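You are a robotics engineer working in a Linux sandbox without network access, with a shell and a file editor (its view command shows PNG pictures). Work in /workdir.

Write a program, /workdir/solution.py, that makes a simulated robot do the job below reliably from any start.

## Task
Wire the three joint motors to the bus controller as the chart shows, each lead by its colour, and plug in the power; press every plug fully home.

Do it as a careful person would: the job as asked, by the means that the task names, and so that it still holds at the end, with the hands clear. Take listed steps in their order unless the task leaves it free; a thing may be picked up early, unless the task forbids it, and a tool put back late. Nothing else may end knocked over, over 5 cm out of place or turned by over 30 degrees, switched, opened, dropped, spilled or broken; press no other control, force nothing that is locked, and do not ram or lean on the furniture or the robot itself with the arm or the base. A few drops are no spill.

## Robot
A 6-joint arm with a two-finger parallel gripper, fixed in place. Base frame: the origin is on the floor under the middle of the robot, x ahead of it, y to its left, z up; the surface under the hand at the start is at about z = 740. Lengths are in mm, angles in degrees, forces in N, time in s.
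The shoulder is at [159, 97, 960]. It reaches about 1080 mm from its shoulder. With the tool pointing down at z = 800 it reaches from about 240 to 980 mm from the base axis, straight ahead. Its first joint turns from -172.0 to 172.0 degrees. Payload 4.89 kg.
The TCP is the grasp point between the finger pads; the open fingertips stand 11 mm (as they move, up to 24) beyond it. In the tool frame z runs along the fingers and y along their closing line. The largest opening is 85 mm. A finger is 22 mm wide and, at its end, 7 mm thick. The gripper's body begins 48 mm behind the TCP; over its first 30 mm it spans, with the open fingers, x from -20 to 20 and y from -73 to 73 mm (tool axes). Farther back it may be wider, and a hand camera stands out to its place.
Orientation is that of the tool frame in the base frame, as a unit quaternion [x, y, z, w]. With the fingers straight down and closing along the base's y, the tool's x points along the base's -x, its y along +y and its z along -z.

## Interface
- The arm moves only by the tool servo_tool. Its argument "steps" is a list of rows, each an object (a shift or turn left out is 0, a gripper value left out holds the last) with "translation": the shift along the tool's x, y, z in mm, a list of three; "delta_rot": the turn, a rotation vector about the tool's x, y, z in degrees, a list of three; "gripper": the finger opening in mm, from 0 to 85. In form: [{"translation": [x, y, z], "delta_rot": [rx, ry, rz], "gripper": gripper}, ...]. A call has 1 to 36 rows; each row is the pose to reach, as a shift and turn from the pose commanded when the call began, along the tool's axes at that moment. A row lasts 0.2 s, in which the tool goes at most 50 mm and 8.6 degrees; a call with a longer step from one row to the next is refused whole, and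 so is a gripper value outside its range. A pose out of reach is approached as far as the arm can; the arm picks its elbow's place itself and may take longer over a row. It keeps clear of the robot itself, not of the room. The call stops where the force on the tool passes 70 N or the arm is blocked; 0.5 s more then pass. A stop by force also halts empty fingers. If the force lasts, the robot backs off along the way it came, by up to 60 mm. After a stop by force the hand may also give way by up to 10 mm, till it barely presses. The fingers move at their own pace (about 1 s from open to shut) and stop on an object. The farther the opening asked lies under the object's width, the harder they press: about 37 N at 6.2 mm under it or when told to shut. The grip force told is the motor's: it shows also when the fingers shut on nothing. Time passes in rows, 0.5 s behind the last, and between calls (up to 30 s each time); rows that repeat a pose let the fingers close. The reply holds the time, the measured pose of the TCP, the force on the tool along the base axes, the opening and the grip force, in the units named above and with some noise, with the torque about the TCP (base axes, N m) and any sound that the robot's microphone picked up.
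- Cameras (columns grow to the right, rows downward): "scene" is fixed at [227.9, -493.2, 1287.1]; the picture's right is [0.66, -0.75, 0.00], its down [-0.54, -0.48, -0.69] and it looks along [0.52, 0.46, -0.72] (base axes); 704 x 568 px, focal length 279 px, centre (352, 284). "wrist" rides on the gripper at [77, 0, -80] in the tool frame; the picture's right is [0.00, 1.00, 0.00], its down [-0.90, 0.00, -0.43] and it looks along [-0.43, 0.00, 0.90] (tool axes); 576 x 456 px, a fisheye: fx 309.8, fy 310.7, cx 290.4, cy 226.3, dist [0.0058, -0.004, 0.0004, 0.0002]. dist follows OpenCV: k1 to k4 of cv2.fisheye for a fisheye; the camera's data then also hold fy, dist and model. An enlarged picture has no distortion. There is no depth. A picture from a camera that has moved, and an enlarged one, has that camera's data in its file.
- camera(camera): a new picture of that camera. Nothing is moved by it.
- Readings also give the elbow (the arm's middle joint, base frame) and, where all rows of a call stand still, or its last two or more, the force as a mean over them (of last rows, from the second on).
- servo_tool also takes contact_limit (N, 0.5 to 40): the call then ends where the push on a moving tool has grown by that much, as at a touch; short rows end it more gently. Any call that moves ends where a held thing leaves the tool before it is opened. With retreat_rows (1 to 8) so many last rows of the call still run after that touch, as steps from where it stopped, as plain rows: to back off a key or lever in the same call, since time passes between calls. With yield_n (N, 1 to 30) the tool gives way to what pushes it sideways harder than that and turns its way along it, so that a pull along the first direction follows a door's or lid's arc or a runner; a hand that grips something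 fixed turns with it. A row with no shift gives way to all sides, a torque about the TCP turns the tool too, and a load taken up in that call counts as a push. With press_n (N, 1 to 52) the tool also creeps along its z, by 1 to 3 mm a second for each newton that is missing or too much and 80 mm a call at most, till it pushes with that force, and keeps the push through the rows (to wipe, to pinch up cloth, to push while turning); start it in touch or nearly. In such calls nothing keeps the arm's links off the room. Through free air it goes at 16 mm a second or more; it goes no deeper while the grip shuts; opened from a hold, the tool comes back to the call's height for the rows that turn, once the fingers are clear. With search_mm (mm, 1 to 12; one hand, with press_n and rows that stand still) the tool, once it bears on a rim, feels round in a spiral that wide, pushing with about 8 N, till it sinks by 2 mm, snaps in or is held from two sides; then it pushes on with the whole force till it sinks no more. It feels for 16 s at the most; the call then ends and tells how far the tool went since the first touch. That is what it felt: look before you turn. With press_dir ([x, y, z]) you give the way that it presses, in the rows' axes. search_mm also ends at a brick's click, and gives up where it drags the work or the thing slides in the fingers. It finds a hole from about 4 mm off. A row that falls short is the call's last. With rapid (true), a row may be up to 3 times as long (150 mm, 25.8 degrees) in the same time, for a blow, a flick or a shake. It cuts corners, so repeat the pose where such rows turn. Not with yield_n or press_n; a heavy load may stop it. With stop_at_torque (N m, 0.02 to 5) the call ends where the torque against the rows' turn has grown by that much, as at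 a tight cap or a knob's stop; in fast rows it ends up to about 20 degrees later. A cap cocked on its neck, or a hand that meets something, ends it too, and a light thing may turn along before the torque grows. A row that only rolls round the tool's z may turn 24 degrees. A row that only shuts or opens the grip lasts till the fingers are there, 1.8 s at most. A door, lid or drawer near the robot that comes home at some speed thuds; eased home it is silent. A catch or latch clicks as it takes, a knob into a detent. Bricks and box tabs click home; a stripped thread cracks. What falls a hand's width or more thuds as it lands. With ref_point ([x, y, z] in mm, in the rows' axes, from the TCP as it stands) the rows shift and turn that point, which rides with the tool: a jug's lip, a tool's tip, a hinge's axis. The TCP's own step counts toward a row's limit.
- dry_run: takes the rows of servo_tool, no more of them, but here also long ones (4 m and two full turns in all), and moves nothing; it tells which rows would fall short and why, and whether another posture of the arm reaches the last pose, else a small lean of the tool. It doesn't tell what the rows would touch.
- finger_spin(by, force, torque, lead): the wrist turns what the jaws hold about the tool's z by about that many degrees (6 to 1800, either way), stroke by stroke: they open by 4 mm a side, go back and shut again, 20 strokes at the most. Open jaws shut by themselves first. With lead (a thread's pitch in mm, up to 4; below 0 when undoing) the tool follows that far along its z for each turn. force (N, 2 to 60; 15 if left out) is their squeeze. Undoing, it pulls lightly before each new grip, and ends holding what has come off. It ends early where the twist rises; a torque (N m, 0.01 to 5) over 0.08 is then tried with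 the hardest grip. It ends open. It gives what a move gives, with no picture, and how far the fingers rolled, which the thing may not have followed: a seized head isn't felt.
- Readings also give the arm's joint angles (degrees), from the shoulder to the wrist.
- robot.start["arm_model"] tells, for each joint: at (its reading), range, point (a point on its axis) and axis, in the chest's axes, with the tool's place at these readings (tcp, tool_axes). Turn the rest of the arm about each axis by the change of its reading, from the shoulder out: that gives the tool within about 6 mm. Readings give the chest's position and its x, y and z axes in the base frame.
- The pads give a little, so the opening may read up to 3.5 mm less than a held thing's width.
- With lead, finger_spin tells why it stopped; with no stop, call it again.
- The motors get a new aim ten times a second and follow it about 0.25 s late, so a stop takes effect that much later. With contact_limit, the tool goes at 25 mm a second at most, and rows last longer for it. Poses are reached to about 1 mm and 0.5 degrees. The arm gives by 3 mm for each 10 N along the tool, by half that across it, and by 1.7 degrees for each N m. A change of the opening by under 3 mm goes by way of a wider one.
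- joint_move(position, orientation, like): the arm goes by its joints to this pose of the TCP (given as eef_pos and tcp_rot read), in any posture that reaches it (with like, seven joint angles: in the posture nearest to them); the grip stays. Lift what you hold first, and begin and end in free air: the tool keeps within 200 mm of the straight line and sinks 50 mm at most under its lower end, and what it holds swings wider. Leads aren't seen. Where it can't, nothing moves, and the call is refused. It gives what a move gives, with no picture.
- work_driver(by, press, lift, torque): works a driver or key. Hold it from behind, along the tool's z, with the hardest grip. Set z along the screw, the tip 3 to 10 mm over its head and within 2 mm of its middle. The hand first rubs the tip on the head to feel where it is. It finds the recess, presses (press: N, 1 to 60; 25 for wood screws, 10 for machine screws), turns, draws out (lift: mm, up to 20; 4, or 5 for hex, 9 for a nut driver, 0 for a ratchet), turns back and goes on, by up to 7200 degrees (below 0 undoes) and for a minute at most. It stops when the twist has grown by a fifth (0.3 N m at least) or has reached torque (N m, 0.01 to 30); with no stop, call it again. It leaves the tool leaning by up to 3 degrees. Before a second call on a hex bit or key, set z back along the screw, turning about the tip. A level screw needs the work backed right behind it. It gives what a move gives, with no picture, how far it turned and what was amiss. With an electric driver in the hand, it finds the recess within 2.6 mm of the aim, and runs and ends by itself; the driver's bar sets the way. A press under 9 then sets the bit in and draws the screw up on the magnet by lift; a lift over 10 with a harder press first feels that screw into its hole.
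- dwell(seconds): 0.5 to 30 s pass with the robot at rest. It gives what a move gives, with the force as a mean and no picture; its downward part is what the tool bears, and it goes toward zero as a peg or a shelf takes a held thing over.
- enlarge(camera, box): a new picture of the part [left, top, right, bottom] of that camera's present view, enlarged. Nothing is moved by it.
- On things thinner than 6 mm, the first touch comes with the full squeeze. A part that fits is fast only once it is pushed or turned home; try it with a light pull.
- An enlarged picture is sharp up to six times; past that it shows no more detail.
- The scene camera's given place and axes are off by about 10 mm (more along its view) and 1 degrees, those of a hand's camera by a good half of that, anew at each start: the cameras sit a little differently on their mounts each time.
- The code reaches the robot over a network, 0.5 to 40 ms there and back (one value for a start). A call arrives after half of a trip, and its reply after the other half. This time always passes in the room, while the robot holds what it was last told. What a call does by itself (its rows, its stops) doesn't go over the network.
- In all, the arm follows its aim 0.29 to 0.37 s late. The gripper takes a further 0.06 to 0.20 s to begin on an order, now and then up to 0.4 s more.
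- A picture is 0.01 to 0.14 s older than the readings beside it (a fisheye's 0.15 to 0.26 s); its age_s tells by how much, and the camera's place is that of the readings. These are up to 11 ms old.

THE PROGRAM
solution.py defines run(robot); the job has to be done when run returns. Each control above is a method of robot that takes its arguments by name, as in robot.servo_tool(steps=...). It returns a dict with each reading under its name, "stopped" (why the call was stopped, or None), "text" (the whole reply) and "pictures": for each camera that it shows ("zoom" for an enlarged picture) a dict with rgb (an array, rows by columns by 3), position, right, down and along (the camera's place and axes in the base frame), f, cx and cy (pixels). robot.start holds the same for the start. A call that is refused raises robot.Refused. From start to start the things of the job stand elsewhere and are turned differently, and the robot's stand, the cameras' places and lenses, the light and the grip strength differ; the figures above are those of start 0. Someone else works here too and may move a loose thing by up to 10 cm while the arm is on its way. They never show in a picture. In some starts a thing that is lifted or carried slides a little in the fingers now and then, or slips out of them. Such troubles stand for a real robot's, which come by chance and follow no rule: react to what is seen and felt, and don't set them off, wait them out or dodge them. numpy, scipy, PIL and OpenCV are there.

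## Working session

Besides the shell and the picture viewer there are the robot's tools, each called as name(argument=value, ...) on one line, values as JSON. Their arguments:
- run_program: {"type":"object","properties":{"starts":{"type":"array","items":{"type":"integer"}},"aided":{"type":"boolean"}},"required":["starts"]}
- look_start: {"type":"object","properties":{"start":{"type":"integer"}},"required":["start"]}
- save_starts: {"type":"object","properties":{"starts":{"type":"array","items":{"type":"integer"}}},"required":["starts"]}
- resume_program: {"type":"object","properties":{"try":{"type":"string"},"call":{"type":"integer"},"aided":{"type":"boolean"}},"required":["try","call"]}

Start 0 reads:
clock: 0.0
eef_pos: [517.2, -275.3, 1064.8]
tcp_rot: [0.0, 1.0, 0.0, 0.0]
wrist_force: [0.3, 0.4, 0.1]
torque: [-0.02, 0.02, -0.01]
finger_gap: 85.0
finger_force: 0.0
joint angles: [-45.6, 4.3, 0.0, 97.0, 101.3, 90.0, -45.6]
elbow: [86.2, -18.5, 1383.4]
chest position: [0.1, 0.1, 960.1]
chest axes: [[1.0, 0.0, 0.0], [0.0, 1.0, 0.0], [0.0, 0.0, 1.0]]
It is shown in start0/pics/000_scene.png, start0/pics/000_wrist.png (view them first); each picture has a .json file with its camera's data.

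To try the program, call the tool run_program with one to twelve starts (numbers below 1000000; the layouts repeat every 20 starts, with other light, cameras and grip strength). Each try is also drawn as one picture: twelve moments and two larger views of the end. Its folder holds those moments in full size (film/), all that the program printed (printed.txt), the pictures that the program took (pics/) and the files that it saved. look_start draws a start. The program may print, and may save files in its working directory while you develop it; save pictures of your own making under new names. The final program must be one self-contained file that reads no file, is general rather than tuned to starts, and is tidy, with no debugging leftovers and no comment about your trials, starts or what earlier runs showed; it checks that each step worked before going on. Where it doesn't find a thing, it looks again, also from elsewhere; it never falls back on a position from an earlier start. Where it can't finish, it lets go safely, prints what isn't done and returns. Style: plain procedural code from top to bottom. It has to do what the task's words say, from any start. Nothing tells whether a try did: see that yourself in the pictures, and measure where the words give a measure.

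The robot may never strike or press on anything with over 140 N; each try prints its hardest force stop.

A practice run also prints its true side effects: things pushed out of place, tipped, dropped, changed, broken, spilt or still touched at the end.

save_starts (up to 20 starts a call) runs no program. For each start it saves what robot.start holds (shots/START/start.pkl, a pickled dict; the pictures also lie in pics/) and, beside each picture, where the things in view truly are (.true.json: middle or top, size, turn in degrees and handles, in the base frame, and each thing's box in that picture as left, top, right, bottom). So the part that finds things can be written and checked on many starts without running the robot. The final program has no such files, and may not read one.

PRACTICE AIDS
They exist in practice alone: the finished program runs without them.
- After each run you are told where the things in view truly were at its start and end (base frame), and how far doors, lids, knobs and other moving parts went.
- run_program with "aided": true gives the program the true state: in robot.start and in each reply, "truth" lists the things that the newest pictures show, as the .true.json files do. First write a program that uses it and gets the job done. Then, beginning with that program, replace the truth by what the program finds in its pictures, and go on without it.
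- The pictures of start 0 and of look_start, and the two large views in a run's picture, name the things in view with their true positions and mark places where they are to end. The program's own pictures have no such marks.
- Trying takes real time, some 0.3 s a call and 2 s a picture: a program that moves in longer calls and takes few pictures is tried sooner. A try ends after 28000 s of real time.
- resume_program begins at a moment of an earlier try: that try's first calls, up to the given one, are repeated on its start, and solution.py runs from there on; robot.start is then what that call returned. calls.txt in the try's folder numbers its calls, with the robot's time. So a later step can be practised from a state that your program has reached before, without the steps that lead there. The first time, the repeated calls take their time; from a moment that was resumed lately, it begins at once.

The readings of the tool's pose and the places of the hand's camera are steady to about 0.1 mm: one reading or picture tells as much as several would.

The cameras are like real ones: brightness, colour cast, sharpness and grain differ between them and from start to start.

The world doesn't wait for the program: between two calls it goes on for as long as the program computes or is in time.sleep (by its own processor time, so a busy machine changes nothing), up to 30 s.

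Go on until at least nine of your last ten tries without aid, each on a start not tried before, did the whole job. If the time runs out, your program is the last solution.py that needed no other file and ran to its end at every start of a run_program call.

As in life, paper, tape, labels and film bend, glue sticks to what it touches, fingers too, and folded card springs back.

```bash
cd /workdir; ls -laR . | head -50; cat start0/pics/*.json; nproc; free -g; python3 -c "import cv2, scipy, numpy; print(cv2.__version__, scipy.__version__, numpy.__version__)"
```

```text
.:
total 16
drwxr-xr-x  4 agent agent 4096 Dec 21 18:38 .
drwxr-xr-x 22 root  root  4096 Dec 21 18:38 ..
drwxr-xr-x  2 agent agent 4096 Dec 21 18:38 pics
drwxr-xr-x  3 agent agent 4096 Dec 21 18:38 start0

./pics:
total 8
drwxr-xr-x 2 agent agent 4096 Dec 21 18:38 .
drwxr-xr-x 4 agent agent 4096 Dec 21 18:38 ..

./start0:
total 12
drwxr-xr-x 3 agent agent 4096 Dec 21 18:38 .
drwxr-xr-x 4 agent agent 4096 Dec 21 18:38 ..
drwxr-xr-x 2 agent agent 4096 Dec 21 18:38 pics

./start0/pics:
total 944
drwxr-xr-x 2 agent agent   4096 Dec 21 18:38 .
drwxr-xr-x 3 agent agent   4096 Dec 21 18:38 ..
-rw-r--r-- 1 agent agent    196 Jan  1  1970 000_scene.json
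-rw-r--r-- 1 agent agent 573917 Jan  1  1970 000_scene.png
-rw-r--r-- 1 agent agent    269 Jan  1  1970 000_wrist.json
-rw-r--r-- 1 agent agent 372657 Jan  1  1970 000_wrist.png
{"position": [227.9, -493.2, 1287.1], "right": [0.6603, -0.751, 0.0], "down": [-0.5427, -0.4772, -0.6913], "along": [0.5191, 0.4565, -0.7226], "f": 278.6, "cx": 352.0, "cy": 284.0, "age_s": 0.088}{"position": [439.7, -274.7, 1144.6], "right": [0.0006, 1.0, 0.0007], "down": [0.9023, -0.0009, 0.4312], "along": [0.4312, 0.0004, -0.9023], "f": 309.8, "cx": 290.4, "cy": 226.3, "fy": 310.7, "dist": [0.0058, -0.004, 0.0004, 0.0002], "model": "fisheye", "age_s": 0.174}2
               total        used        free      shared  buff/cache   available
Mem:               3           0           3           0           0           3
Swap:              0           0           0
4.12.0 1.16.1 2.3.5
```

View /workdir/start0/pics/000_scene.png

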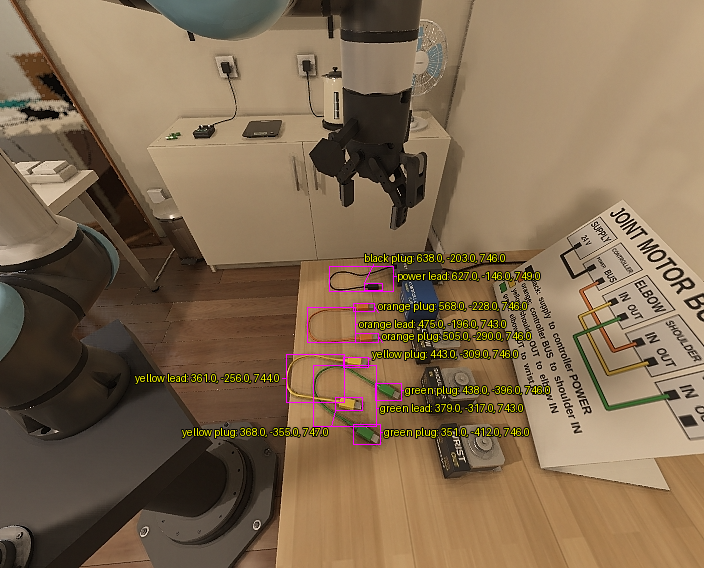

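View /workdir/start0/pics/000_wrist.png

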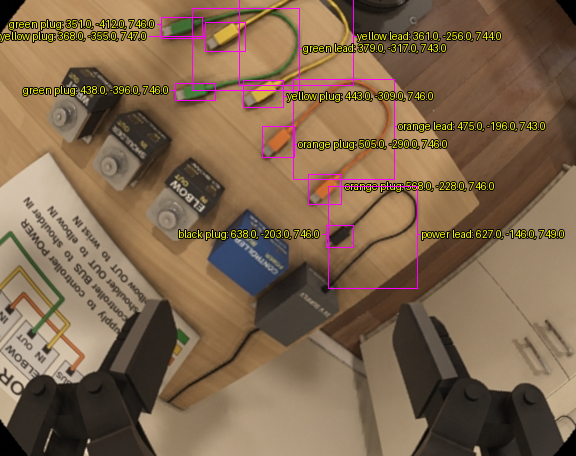

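save_starts(starts=[0,1,2,3,4,5,6,7,8,9,10,11,12,13,14,15,16,17,18,19])

```text
shots/0: start.pkl, pics/000_scene.true.json, pics/000_wrist.true.json
shots/1: start.pkl, pics/000_scene.true.json, pics/000_wrist.true.json
shots/2: start.pkl, pics/000_scene.true.json, pics/000_wrist.true.json
shots/3: start.pkl, pics/000_scene.true.json, pics/000_wrist.true.json
shots/4: start.pkl, pics/000_scene.true.json, pics/000_wrist.true.json
shots/5: start.pkl, pics/000_scene.true.json, pics/000_wrist.true.json
shots/6: start.pkl, pics/000_scene.true.json, pics/000_wrist.true.json
shots/7: start.pkl, pics/000_scene.true.json, pics/000_wrist.true.json
shots/8: start.pkl, pics/000_scene.true.json, pics/000_wrist.true.json
shots/9: start.pkl, pics/000_scene.true.json, pics/000_wrist.true.json
shots/10: start.pkl, pics/000_scene.true.json, pics/000_wrist.true.json
shots/11: start.pkl, pics/000_scene.true.json, pics/000_wrist.true.json
shots/12: start.pkl, pics/000_scene.true.json, pics/000_wrist.true.json
shots/13: start.pkl, pics/000_scene.true.json, pics/000_wrist.true.json
shots/14: start.pkl, pics/000_scene.true.json, pics/000_wrist.true.json
shots/15: start.pkl, pics/000_scene.true.json, pics/000_wrist.true.json
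shots/16: start.pkl, pics/000_scene.true.json, pics/000_wrist.true.json
shots/17: start.pkl, pics/000_scene.true.json, pics/000_wrist.true.json
shots/18: start.pkl, pics/000_scene.true.json, pics/000_wrist.true.json
shots/19: start.pkl, pics/000_scene.true.json, pics/000_wrist.true.json
```

look_start(start=1)

```text
clock: 0.0
eef_pos: [253.6, -459.4, 1089.9]
tcp_rot: [0.0, 1.0, 0.0, 0.0]
wrist_force: [0.5, -0.9, -0.7]
torque: [0.03, 0.0, 0.03]
finger_gap: 85.2
finger_force: 0.1
joint angles: [-82.7, -1.1, 0.0, 98.8, 97.8, 90.0, -82.7]
elbow: [66.9, 6.0, 1385.4]
chest position: [-0.1, -0.1, 959.9]
chest axes: [[1.0, 0.0, 0.0], [0.0, 1.0, 0.0], [0.0, 0.0, 1.0]]
pictures: runs/002_start1/pics/000_scene.png, runs/002_start1/pics/000_wrist.png
```

```bash
cd /workdir; ls -R shots/0 runs; cat shots/0/pics/000_scene.true.json; echo; cat shots/0/pics/000_wrist.true.json; python3 -c "
import pickle
s=pickle.load(open('shots/0/start.pkl','rb'))
for k,v in s.items():
    if k!='pictures': print(k,':',v)
for k,v in s['pictures'].items():
    print(k,{a:(b if a!='rgb' else b.shape) for a,b in v.items()})
"
```

```text
runs:
002_start1

runs/002_start1:
pics

runs/002_start1/pics:
000_scene.json
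000_scene.png
000_wrist.json
000_wrist.png

shots/0:
pics
start.pkl

shots/0/pics:
000_scene.json
000_scene.png
000_scene.true.json
000_wrist.json
000_wrist.png
000_wrist.true.json
{"time_s": 0.0, "things": [{"name": "orange lead", "centre": [475.0, -196.0, 743.0], "corners": [[551.0, -211.0, 746.0], [471.0, -148.0, 742.0], [427.0, -196.0, 742.0], [488.0, -273.0, 746.0]], "top_z": 746.0, "box": [307, 307, 355, 342]}, {"name": "orange plug", "centre": [568.0, -228.0, 746.0], "size": [15.0, 13.0, 51.0], "yaw": -136.0, "tilt": 90, "foot_top_z": [740.0, 753.0], "box": [353, 303, 374, 311]}, {"name": "orange plug", "centre": [505.0, -290.0, 746.0], "size": [15.0, 13.0, 51.0], "yaw": -136.0, "tilt": 90, "foot_top_z": [740.0, 753.0], "box": [355, 333, 378, 342]}, {"name": "yellow lead", "centre": [361.0, -256.0, 744.0], "corners": [[368.0, -208.0, 742.0], [314.0, -245.0, 744.0], [356.0, -334.0, 748.0], [431.0, -289.0, 746.0]], "top_z": 748.0, "box": [286, 354, 344, 402]}, {"name": "yellow plug", "centre": [443.0, -309.0, 746.0], "size": [15.0, 13.0, 51.0], "yaw": -149.0, "tilt": 90, "foot_top_z": [740.0, 753.0], "box": [343, 357, 368, 367]}, {"name": "yellow plug", "centre": [368.0, -355.0, 747.0], "size": [15.0, 13.0, 51.0], "yaw": -150.0, "tilt": 87, "foot_top_z": [739.0, 755.0], "box": [335, 397, 362, 410]}, {"name": "green lead", "centre": [379.0, -317.0, 743.0], "corners": [[407.0, -278.0, 742.0], [346.0, -284.0, 742.0], [347.0, -389.0, 746.0], [434.0, -373.0, 746.0]], "top_z": 746.0, "box": [313, 365, 376, 426]}, {"name": "green plug", "centre": [438.0, -396.0, 746.0], "size": [15.0, 13.0, 51.0], "yaw": -170.0, "tilt": 90, "foot_top_z": [740.0, 753.0], "box": [375, 383, 401, 400]}, {"name": "green plug", "centre": [351.0, -412.0, 746.0], "size": [15.0, 13.0, 51.0], "yaw":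 -170.0, "tilt": 90, "foot_top_z": [740.0, 753.0], "box": [353, 424, 380, 444]}, {"name": "power lead", "centre": [627.0, -146.0, 749.0], "corners": [[609.0, -90.0, 742.0], [568.0, -124.0, 742.0], [704.0, -220.0, 782.0], [704.0, -220.0, 782.0]], "top_z": 782.0, "box": [329, 266, 393, 291]}, {"name": "black plug", "centre": [638.0, -203.0, 746.0], "size": [15.0, 13.0, 48.0], "yaw": -137.0, "tilt": 90, "foot_top_z": [740.0, 753.0], "box": [364, 283, 382, 290]}]}
{"time_s": 0.0, "things": [{"name": "orange lead", "centre": [475.0, -196.0, 743.0], "corners": [[551.0, -211.0, 746.0], [471.0, -148.0, 742.0], [427.0, -196.0, 742.0], [488.0, -273.0, 746.0]], "top_z": 746.0, "box": [293, 79, 394, 179]}, {"name": "orange plug", "centre": [568.0, -228.0, 746.0], "size": [15.0, 13.0, 51.0], "yaw": -136.0, "tilt": 90, "foot_top_z": [740.0, 753.0], "box": [308, 174, 341, 204]}, {"name": "orange plug", "centre": [505.0, -290.0, 746.0], "size": [15.0, 13.0, 51.0], "yaw": -136.0, "tilt": 90, "foot_top_z": [740.0, 753.0], "box": [262, 126, 294, 157]}, {"name": "yellow lead", "centre": [361.0, -256.0, 744.0], "corners": [[368.0, -208.0, 742.0], [314.0, -245.0, 744.0], [356.0, -334.0, 748.0], [431.0, -289.0, 746.0]], "top_z": 748.0, "box": [239, -8, 353, 85]}, {"name": "yellow plug", "centre": [443.0, -309.0, 746.0], "size": [15.0, 13.0, 51.0], "yaw": -149.0, "tilt": 90, "foot_top_z": [740.0, 753.0], "box": [243, 80, 283, 107]}, {"name": "yellow plug", "centre": [368.0, -355.0, 747.0], "size": [15.0, 13.0, 51.0], "yaw": -150.0, "tilt": 87, "foot_top_z": [739.0, 755.0], "box": [205, 22, 245, 51]}, {"name": "green lead", "centre": [379.0, -317.0, 743.0], "corners": [[407.0, -278.0, 742.0], [346.0, -284.0, 742.0], [347.0, -389.0, 746.0], [434.0, -373.0, 746.0]], "top_z": 746.0, "box": [192, 8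, 299, 90]}, {"name": "green plug", "centre": [438.0, -396.0, 746.0], "size": [15.0, 13.0, 51.0], "yaw": -170.0, "tilt": 90, "foot_top_z": [740.0, 753.0], "box": [175, 83, 215, 100]}, {"name": "green plug", "centre": [351.0, -412.0, 746.0], "size": [15.0, 13.0, 51.0], "yaw": -170.0, "tilt": 90, "foot_top_z": [740.0, 753.0], "box": [161, 17, 202, 38]}, {"name": "power lead", "centre": [627.0, -146.0, 749.0], "corners": [[609.0, -90.0, 742.0], [568.0, -124.0, 742.0], [704.0, -220.0, 782.0], [704.0, -220.0, 782.0]], "top_z": 782.0, "box": [328, 186, 417, 288]}, {"name": "black plug", "centre": [638.0, -203.0, 746.0], "size": [15.0, 13.0, 48.0], "yaw": -137.0, "tilt": 90, "foot_top_z": [740.0, 753.0], "box": [326, 225, 353, 247]}]}stopped : None
text : clock: 0.0
eef_pos: [517.2, -275.3, 1064.8]
tcp_rot: [0.0, 1.0, 0.0, 0.0]
wrist_force: [0.3, 0.4, 0.1]
torque: [-0.02, 0.02, -0.01]
finger_gap: 85.0
finger_force: 0.0
joint angles: [-45.6, 4.3, 0.0, 97.0, 101.3, 90.0, -45.6]
elbow: [86.2, -18.5, 1383.4]
chest position: [0.1, 0.1, 960.1]
chest axes: [[1.0, 0.0, 0.0], [0.0, 1.0, 0.0], [0.0, 0.0, 1.0]]
clock : 0.0
eef_pos : [517.2, -275.3, 1064.8]
tcp_rot : [0.0, 1.0, 0.0, 0.0]
wrist_force : [0.3, 0.4, 0.1]
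torque : [-0.02, 0.02, -0.01]
finger_gap : 85.0
finger_force : 0.0
joint angles : [-45.6, 4.3, 0.0, 97.0, 101.3, 90.0, -45.6]
elbow : [86.2, -18.5, 1383.4]
chest position : [0.1, 0.1, 960.1]
chest axes : [[1.0, 0.0, 0.0], [0.0, 1.0, 0.0], [0.0, 0.0, 1.0]]
arm_model : {'at': [-45.6, 4.32, 0.0, 97.01, 101.34, 90.0, -45.59], 'range': [[-170.0, 170.0], [-95.0, 112.0], [0.0, 0.0], [2.0, 164.0], [-66.0, 273.0], [-170.0, 170.0], [-175.0, 175.0]], 'point': [[60.0, 0.0, 0.0], [158.6, 96.6, 0.0], [158.6, 96.6, 0.0], [87.4, -18.0, 423.8], [356.3, -292.6, 346.8], [447.1, -203.7, 346.8], [517.1, -275.2, 246.8]], 'axis': [[0.0, 0.0, 1.0], [0.7144, 0.6997, 0.0], [0.0, 0.0, 0.0], [0.7144, 0.6997, 0.0], [-0.7144, -0.6997, 0.0], [-0.6997, 0.7144, -0.0001], [0.0, 0.0, -1.0]], 'slides': [False, False, False, False, False, False, False], 'tcp': [517.1, -275.2, 104.7], 'tool_axes': [[-1.0, 0.0, 0.0], [0.0, 1.0, 0.0], [0.0, 0.0, -1.0]]}
scene {'position': array([ 227.9, -493.2, 1287.1]), 'right': array([ 0.6603, -0.751 ,  0.    ]), 'down': array([-0.5427, -0.4772, -0.6913]), 'along': array([ 0.5191,  0.4565, -0.7226]), 'f': 278.6, 'cx': 352.0, 'cy': 284.0, 'age_s': 0.088, 'rgb': (568, 704, 3)}
wrist {'position': array([ 439.7, -274.7, 1144.6]), 'right': array([6.e-04, 1.e+00, 7.e-04]), 'down': array([ 9.023e-01, -9.000e-04,  4.312e-01]), 'along': array([ 4.312e-01,  4.000e-04, -9.023e-01]), 'f': 309.8, 'cx': 290.4, 'cy': 226.3, 'fy': 310.7, 'dist': array([ 0.0058, -0.004 ,  0.0004,  0.0002]), 'model': 'fisheye', 'age_s': 0.174, 'rgb': (456, 576, 3)}
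```

View /workdir/runs/002_start1/pics/000_scene.png

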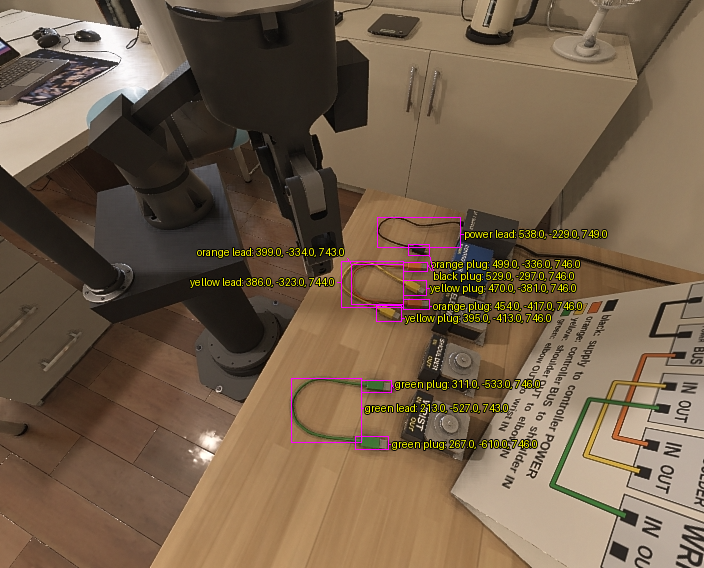

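View /workdir/runs/002_start1/pics/000_wrist.png

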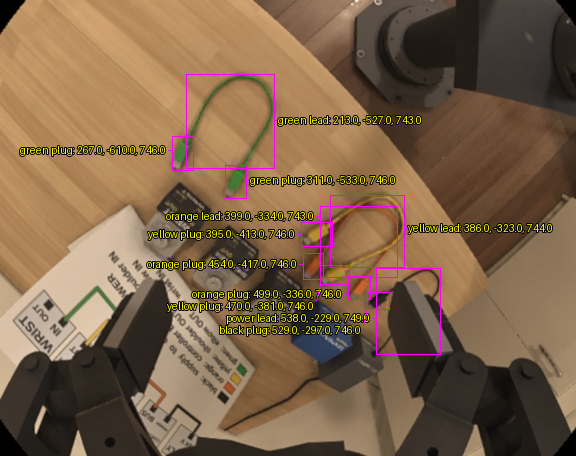

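```bash
cd /workdir; mkdir -p tmp; cat > mont.py <<'E'
import pickle, numpy as np, cv2
for cam in ['scene','wrist']:
    for g in range(5):
        ims=[]
        for i in range(g*4,g*4+4):
            s=pickle.load(open(f'shots/{i}/start.pkl','rb'))
            im=s['pictures'][cam]['rgb'][:,:,::-1].copy()
            cv2.putText(im,str(i),(10,30),0,1,(0,255,255),2)
            ims.append(im)
        m=np.vstack([np.hstack(ims[:2]),np.hstack(ims[2:])])
        cv2.imwrite(f'tmp/m_{cam}_{g}.png',m)
for i in range(20):
    s=pickle.load(open(f'shots/{i}/start.pkl','rb'))
    p=s['pictures']['scene'];w=s['pictures']['wrist']
    print(i,s['eef_pos'],s['tcp_rot'],s['joint angles'],s['chest position'],p['position'],p['f'],w['f'],w['rgb'].shape)
E
python3 mont.py
```

```text
0 [517.2, -275.3, 1064.8] [0.0, 1.0, 0.0, 0.0] [-45.6, 4.3, 0.0, 97.0, 101.3, 90.0, -45.6] [0.1, 0.1, 960.1] [ 227.9 -493.2 1287.1] 278.6 309.8 (456, 576, 3)
1 [253.6, -459.4, 1089.9] [0.0, 1.0, 0.0, 0.0] [-82.7, -1.1, 0.0, 98.8, 97.8, 90.0, -82.7] [-0.1, -0.1, 959.9] [ 223.2 -642.3 1285.4] 303.3 309.8 (456, 576, 3)
2 [264.5, -534.9, 1072.8] [0.0, 1.0, 0.0, 0.0] [-82.6, 9.5, 0.0, 89.9, 99.5, 90.0, -82.7] [0.1, -0.0, 960.1] [ 406.   487.3 1292.3] 325.3 309.8 (456, 576, 3)
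3 [526.0, -33.5, 1020.4] [-0.001, 1.0, 0.0, 0.0] [-20.8, -3.4, 0.0, 111.5, 108.2, 90.0, -20.9] [0.0, -0.0, 960.1] [ 401.7  635.2 1295.7] 365.1 309.8 (456, 576, 3)
4 [434.2, -263.8, 1094.5] [0.0, 1.0, 0.0, 0.0] [-52.2, -7.0, 0.0, 103.6, 96.6, 90.0, -52.3] [-0.1, 0.0, 960.2] [  66.1 -645.8 1439.9] 335.4 309.8 (456, 576, 3)
5 [563.3, 21.0, 1103.8] [0.0, 1.0, 0.0, 0.001] [-13.1, -0.6, 0.0, 96.4, 95.8, 90.0, -13.1] [-0.0, -0.2, 960.0] [  61.  -498.6 1447.7] 313.3 309.8 (456, 576, 3)
6 [213.5, -442.2, 1043.0] [0.0, 1.0, 0.0, 0.0] [-87.5, -4.1, 0.0, 108.8, 104.6, 90.0, -87.5] [-0.1, 0.1, 960.0] [ 401.4  635.5 1454.1] 284.0 309.8 (456, 576, 3)
7 [361.9, -255.6, 1104.3] [-0.001, 1.0, 0.0, 0.0] [-60.0, -16.3, 0.0, 109.5, 93.2, 90.0, -60.1] [-0.1, -0.2, 960.0] [  56.7 -643.6 1446.2] 356.5 309.8 (456, 576, 3)
8 [377.8, -292.2, 1032.8] [0.0, 1.0, 0.0, 0.0] [-60.7, -9.1, 0.0, 114.6, 105.5, 90.0, -60.7] [0.0, -0.2, 960.0] [ 222.9 -493.9 1439.4] 306.0 309.8 (456, 576, 3)
9 [203.4, -433.3, 1065.6] [0.0, 1.0, 0.0, 0.0] [-88.8, -6.6, 0.0, 107.5, 101.0, 90.0, -88.8] [-0.0, -0.0, 959.9] [ 396.9  486.5 1292. ] 316.6 309.8 (456, 576, 3)
10 [317.8, -552.1, 1066.0] [0.0, 1.0, 0.0, 0.0] [-77.7, 14.7, 0.0, 84.6, 99.3, 90.0, -77.7] [-0.0, 0.1, 960.1] [ 226.   638.2 1290.7] 329.0 309.8 (456, 576, 3)
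11 [120.4, -569.3, 1054.9] [0.0, 1.0, 0.0, 0.0] [-97.5, 9.9, 0.0, 92.1, 102.1, 90.0, -97.5] [-0.0, 0.0, 959.9] [ 397.8 -649.6 1443.1] 262.6 309.8 (456, 576, 3)
12 [523.1, -375.8, 1086.4] [0.0, 1.0, 0.0, 0.0] [-52.1, 12.5, 0.0, 84.3, 96.8, 90.0, -52.1] [0.1, 0.1, 960.0] [ 395.5  489.2 1448.5] 303.2 309.8 (456, 576, 3)
13 [174.4, -554.0, 1098.3] [0.0, 1.0, 0.0, 0.0] [-92.0, 8.1, 0.0, 87.9, 96.0, 90.0, -92.0] [0.1, -0.0, 960.0] [ 392.5 -644.5 1286.1] 238.4 309.8 (456, 576, 3)
14 [187.2, -474.4, 1039.3] [0.0, 1.0, 0.0, 0.0] [-90.8, -0.7, 0.0, 106.1, 105.4, 90.0, -90.8] [-0.1, 0.1, 960.0] [ 397.3  486.6 1451.5] 329.9 309.8 (456, 576, 3)
15 [381.7, -306.1, 1098.9] [-0.001, 1.0, 0.0, 0.0] [-61.1, -9.0, 0.0, 104.7, 95.7, 90.0, -61.2] [-0.0, 0.0, 960.0] [ 220.7  634.9 1297.1] 348.3 309.8 (456, 576, 3)
16 [30.8, -559.7, 1094.2] [-0.001, 1.0, 0.0, 0.0] [-106.8, 7.4, 0.0, 89.2, 96.6, 90.0, -106.9] [-0.0, -0.0, 960.1] [  53.5 -649.  1443.3] 303.2 309.8 (456, 576, 3)
17 [562.5, -234.2, 1060.9] [-0.001, 1.0, -0.001, 0.0] [-39.0, 7.3, 0.0, 94.3, 101.6, 90.0, -39.0] [0.1, 0.1, 959.9] [ 228.7 -634.4 1281.5] 271.8 309.8 (456, 576, 3)
18 [162.3, -449.7, 1072.7] [0.0, 1.0, 0.0, 0.0] [-94.1, -6.0, 0.0, 106.0, 100.0, 90.0, -94.1] [0.1, -0.1, 960.0] [ 222.7 -644.2 1444.3] 300.8 309.8 (456, 576, 3)
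19 [512.9, -241.5, 1023.8] [-0.001, 1.0, -0.001, 0.0] [-43.2, 2.9, 0.0, 104.7, 107.6, 90.1, -43.2] [0.1, 0.2, 960.0] [ 222.8  640.  1447. ] 298.1 309.8 (456, 576, 3)
```

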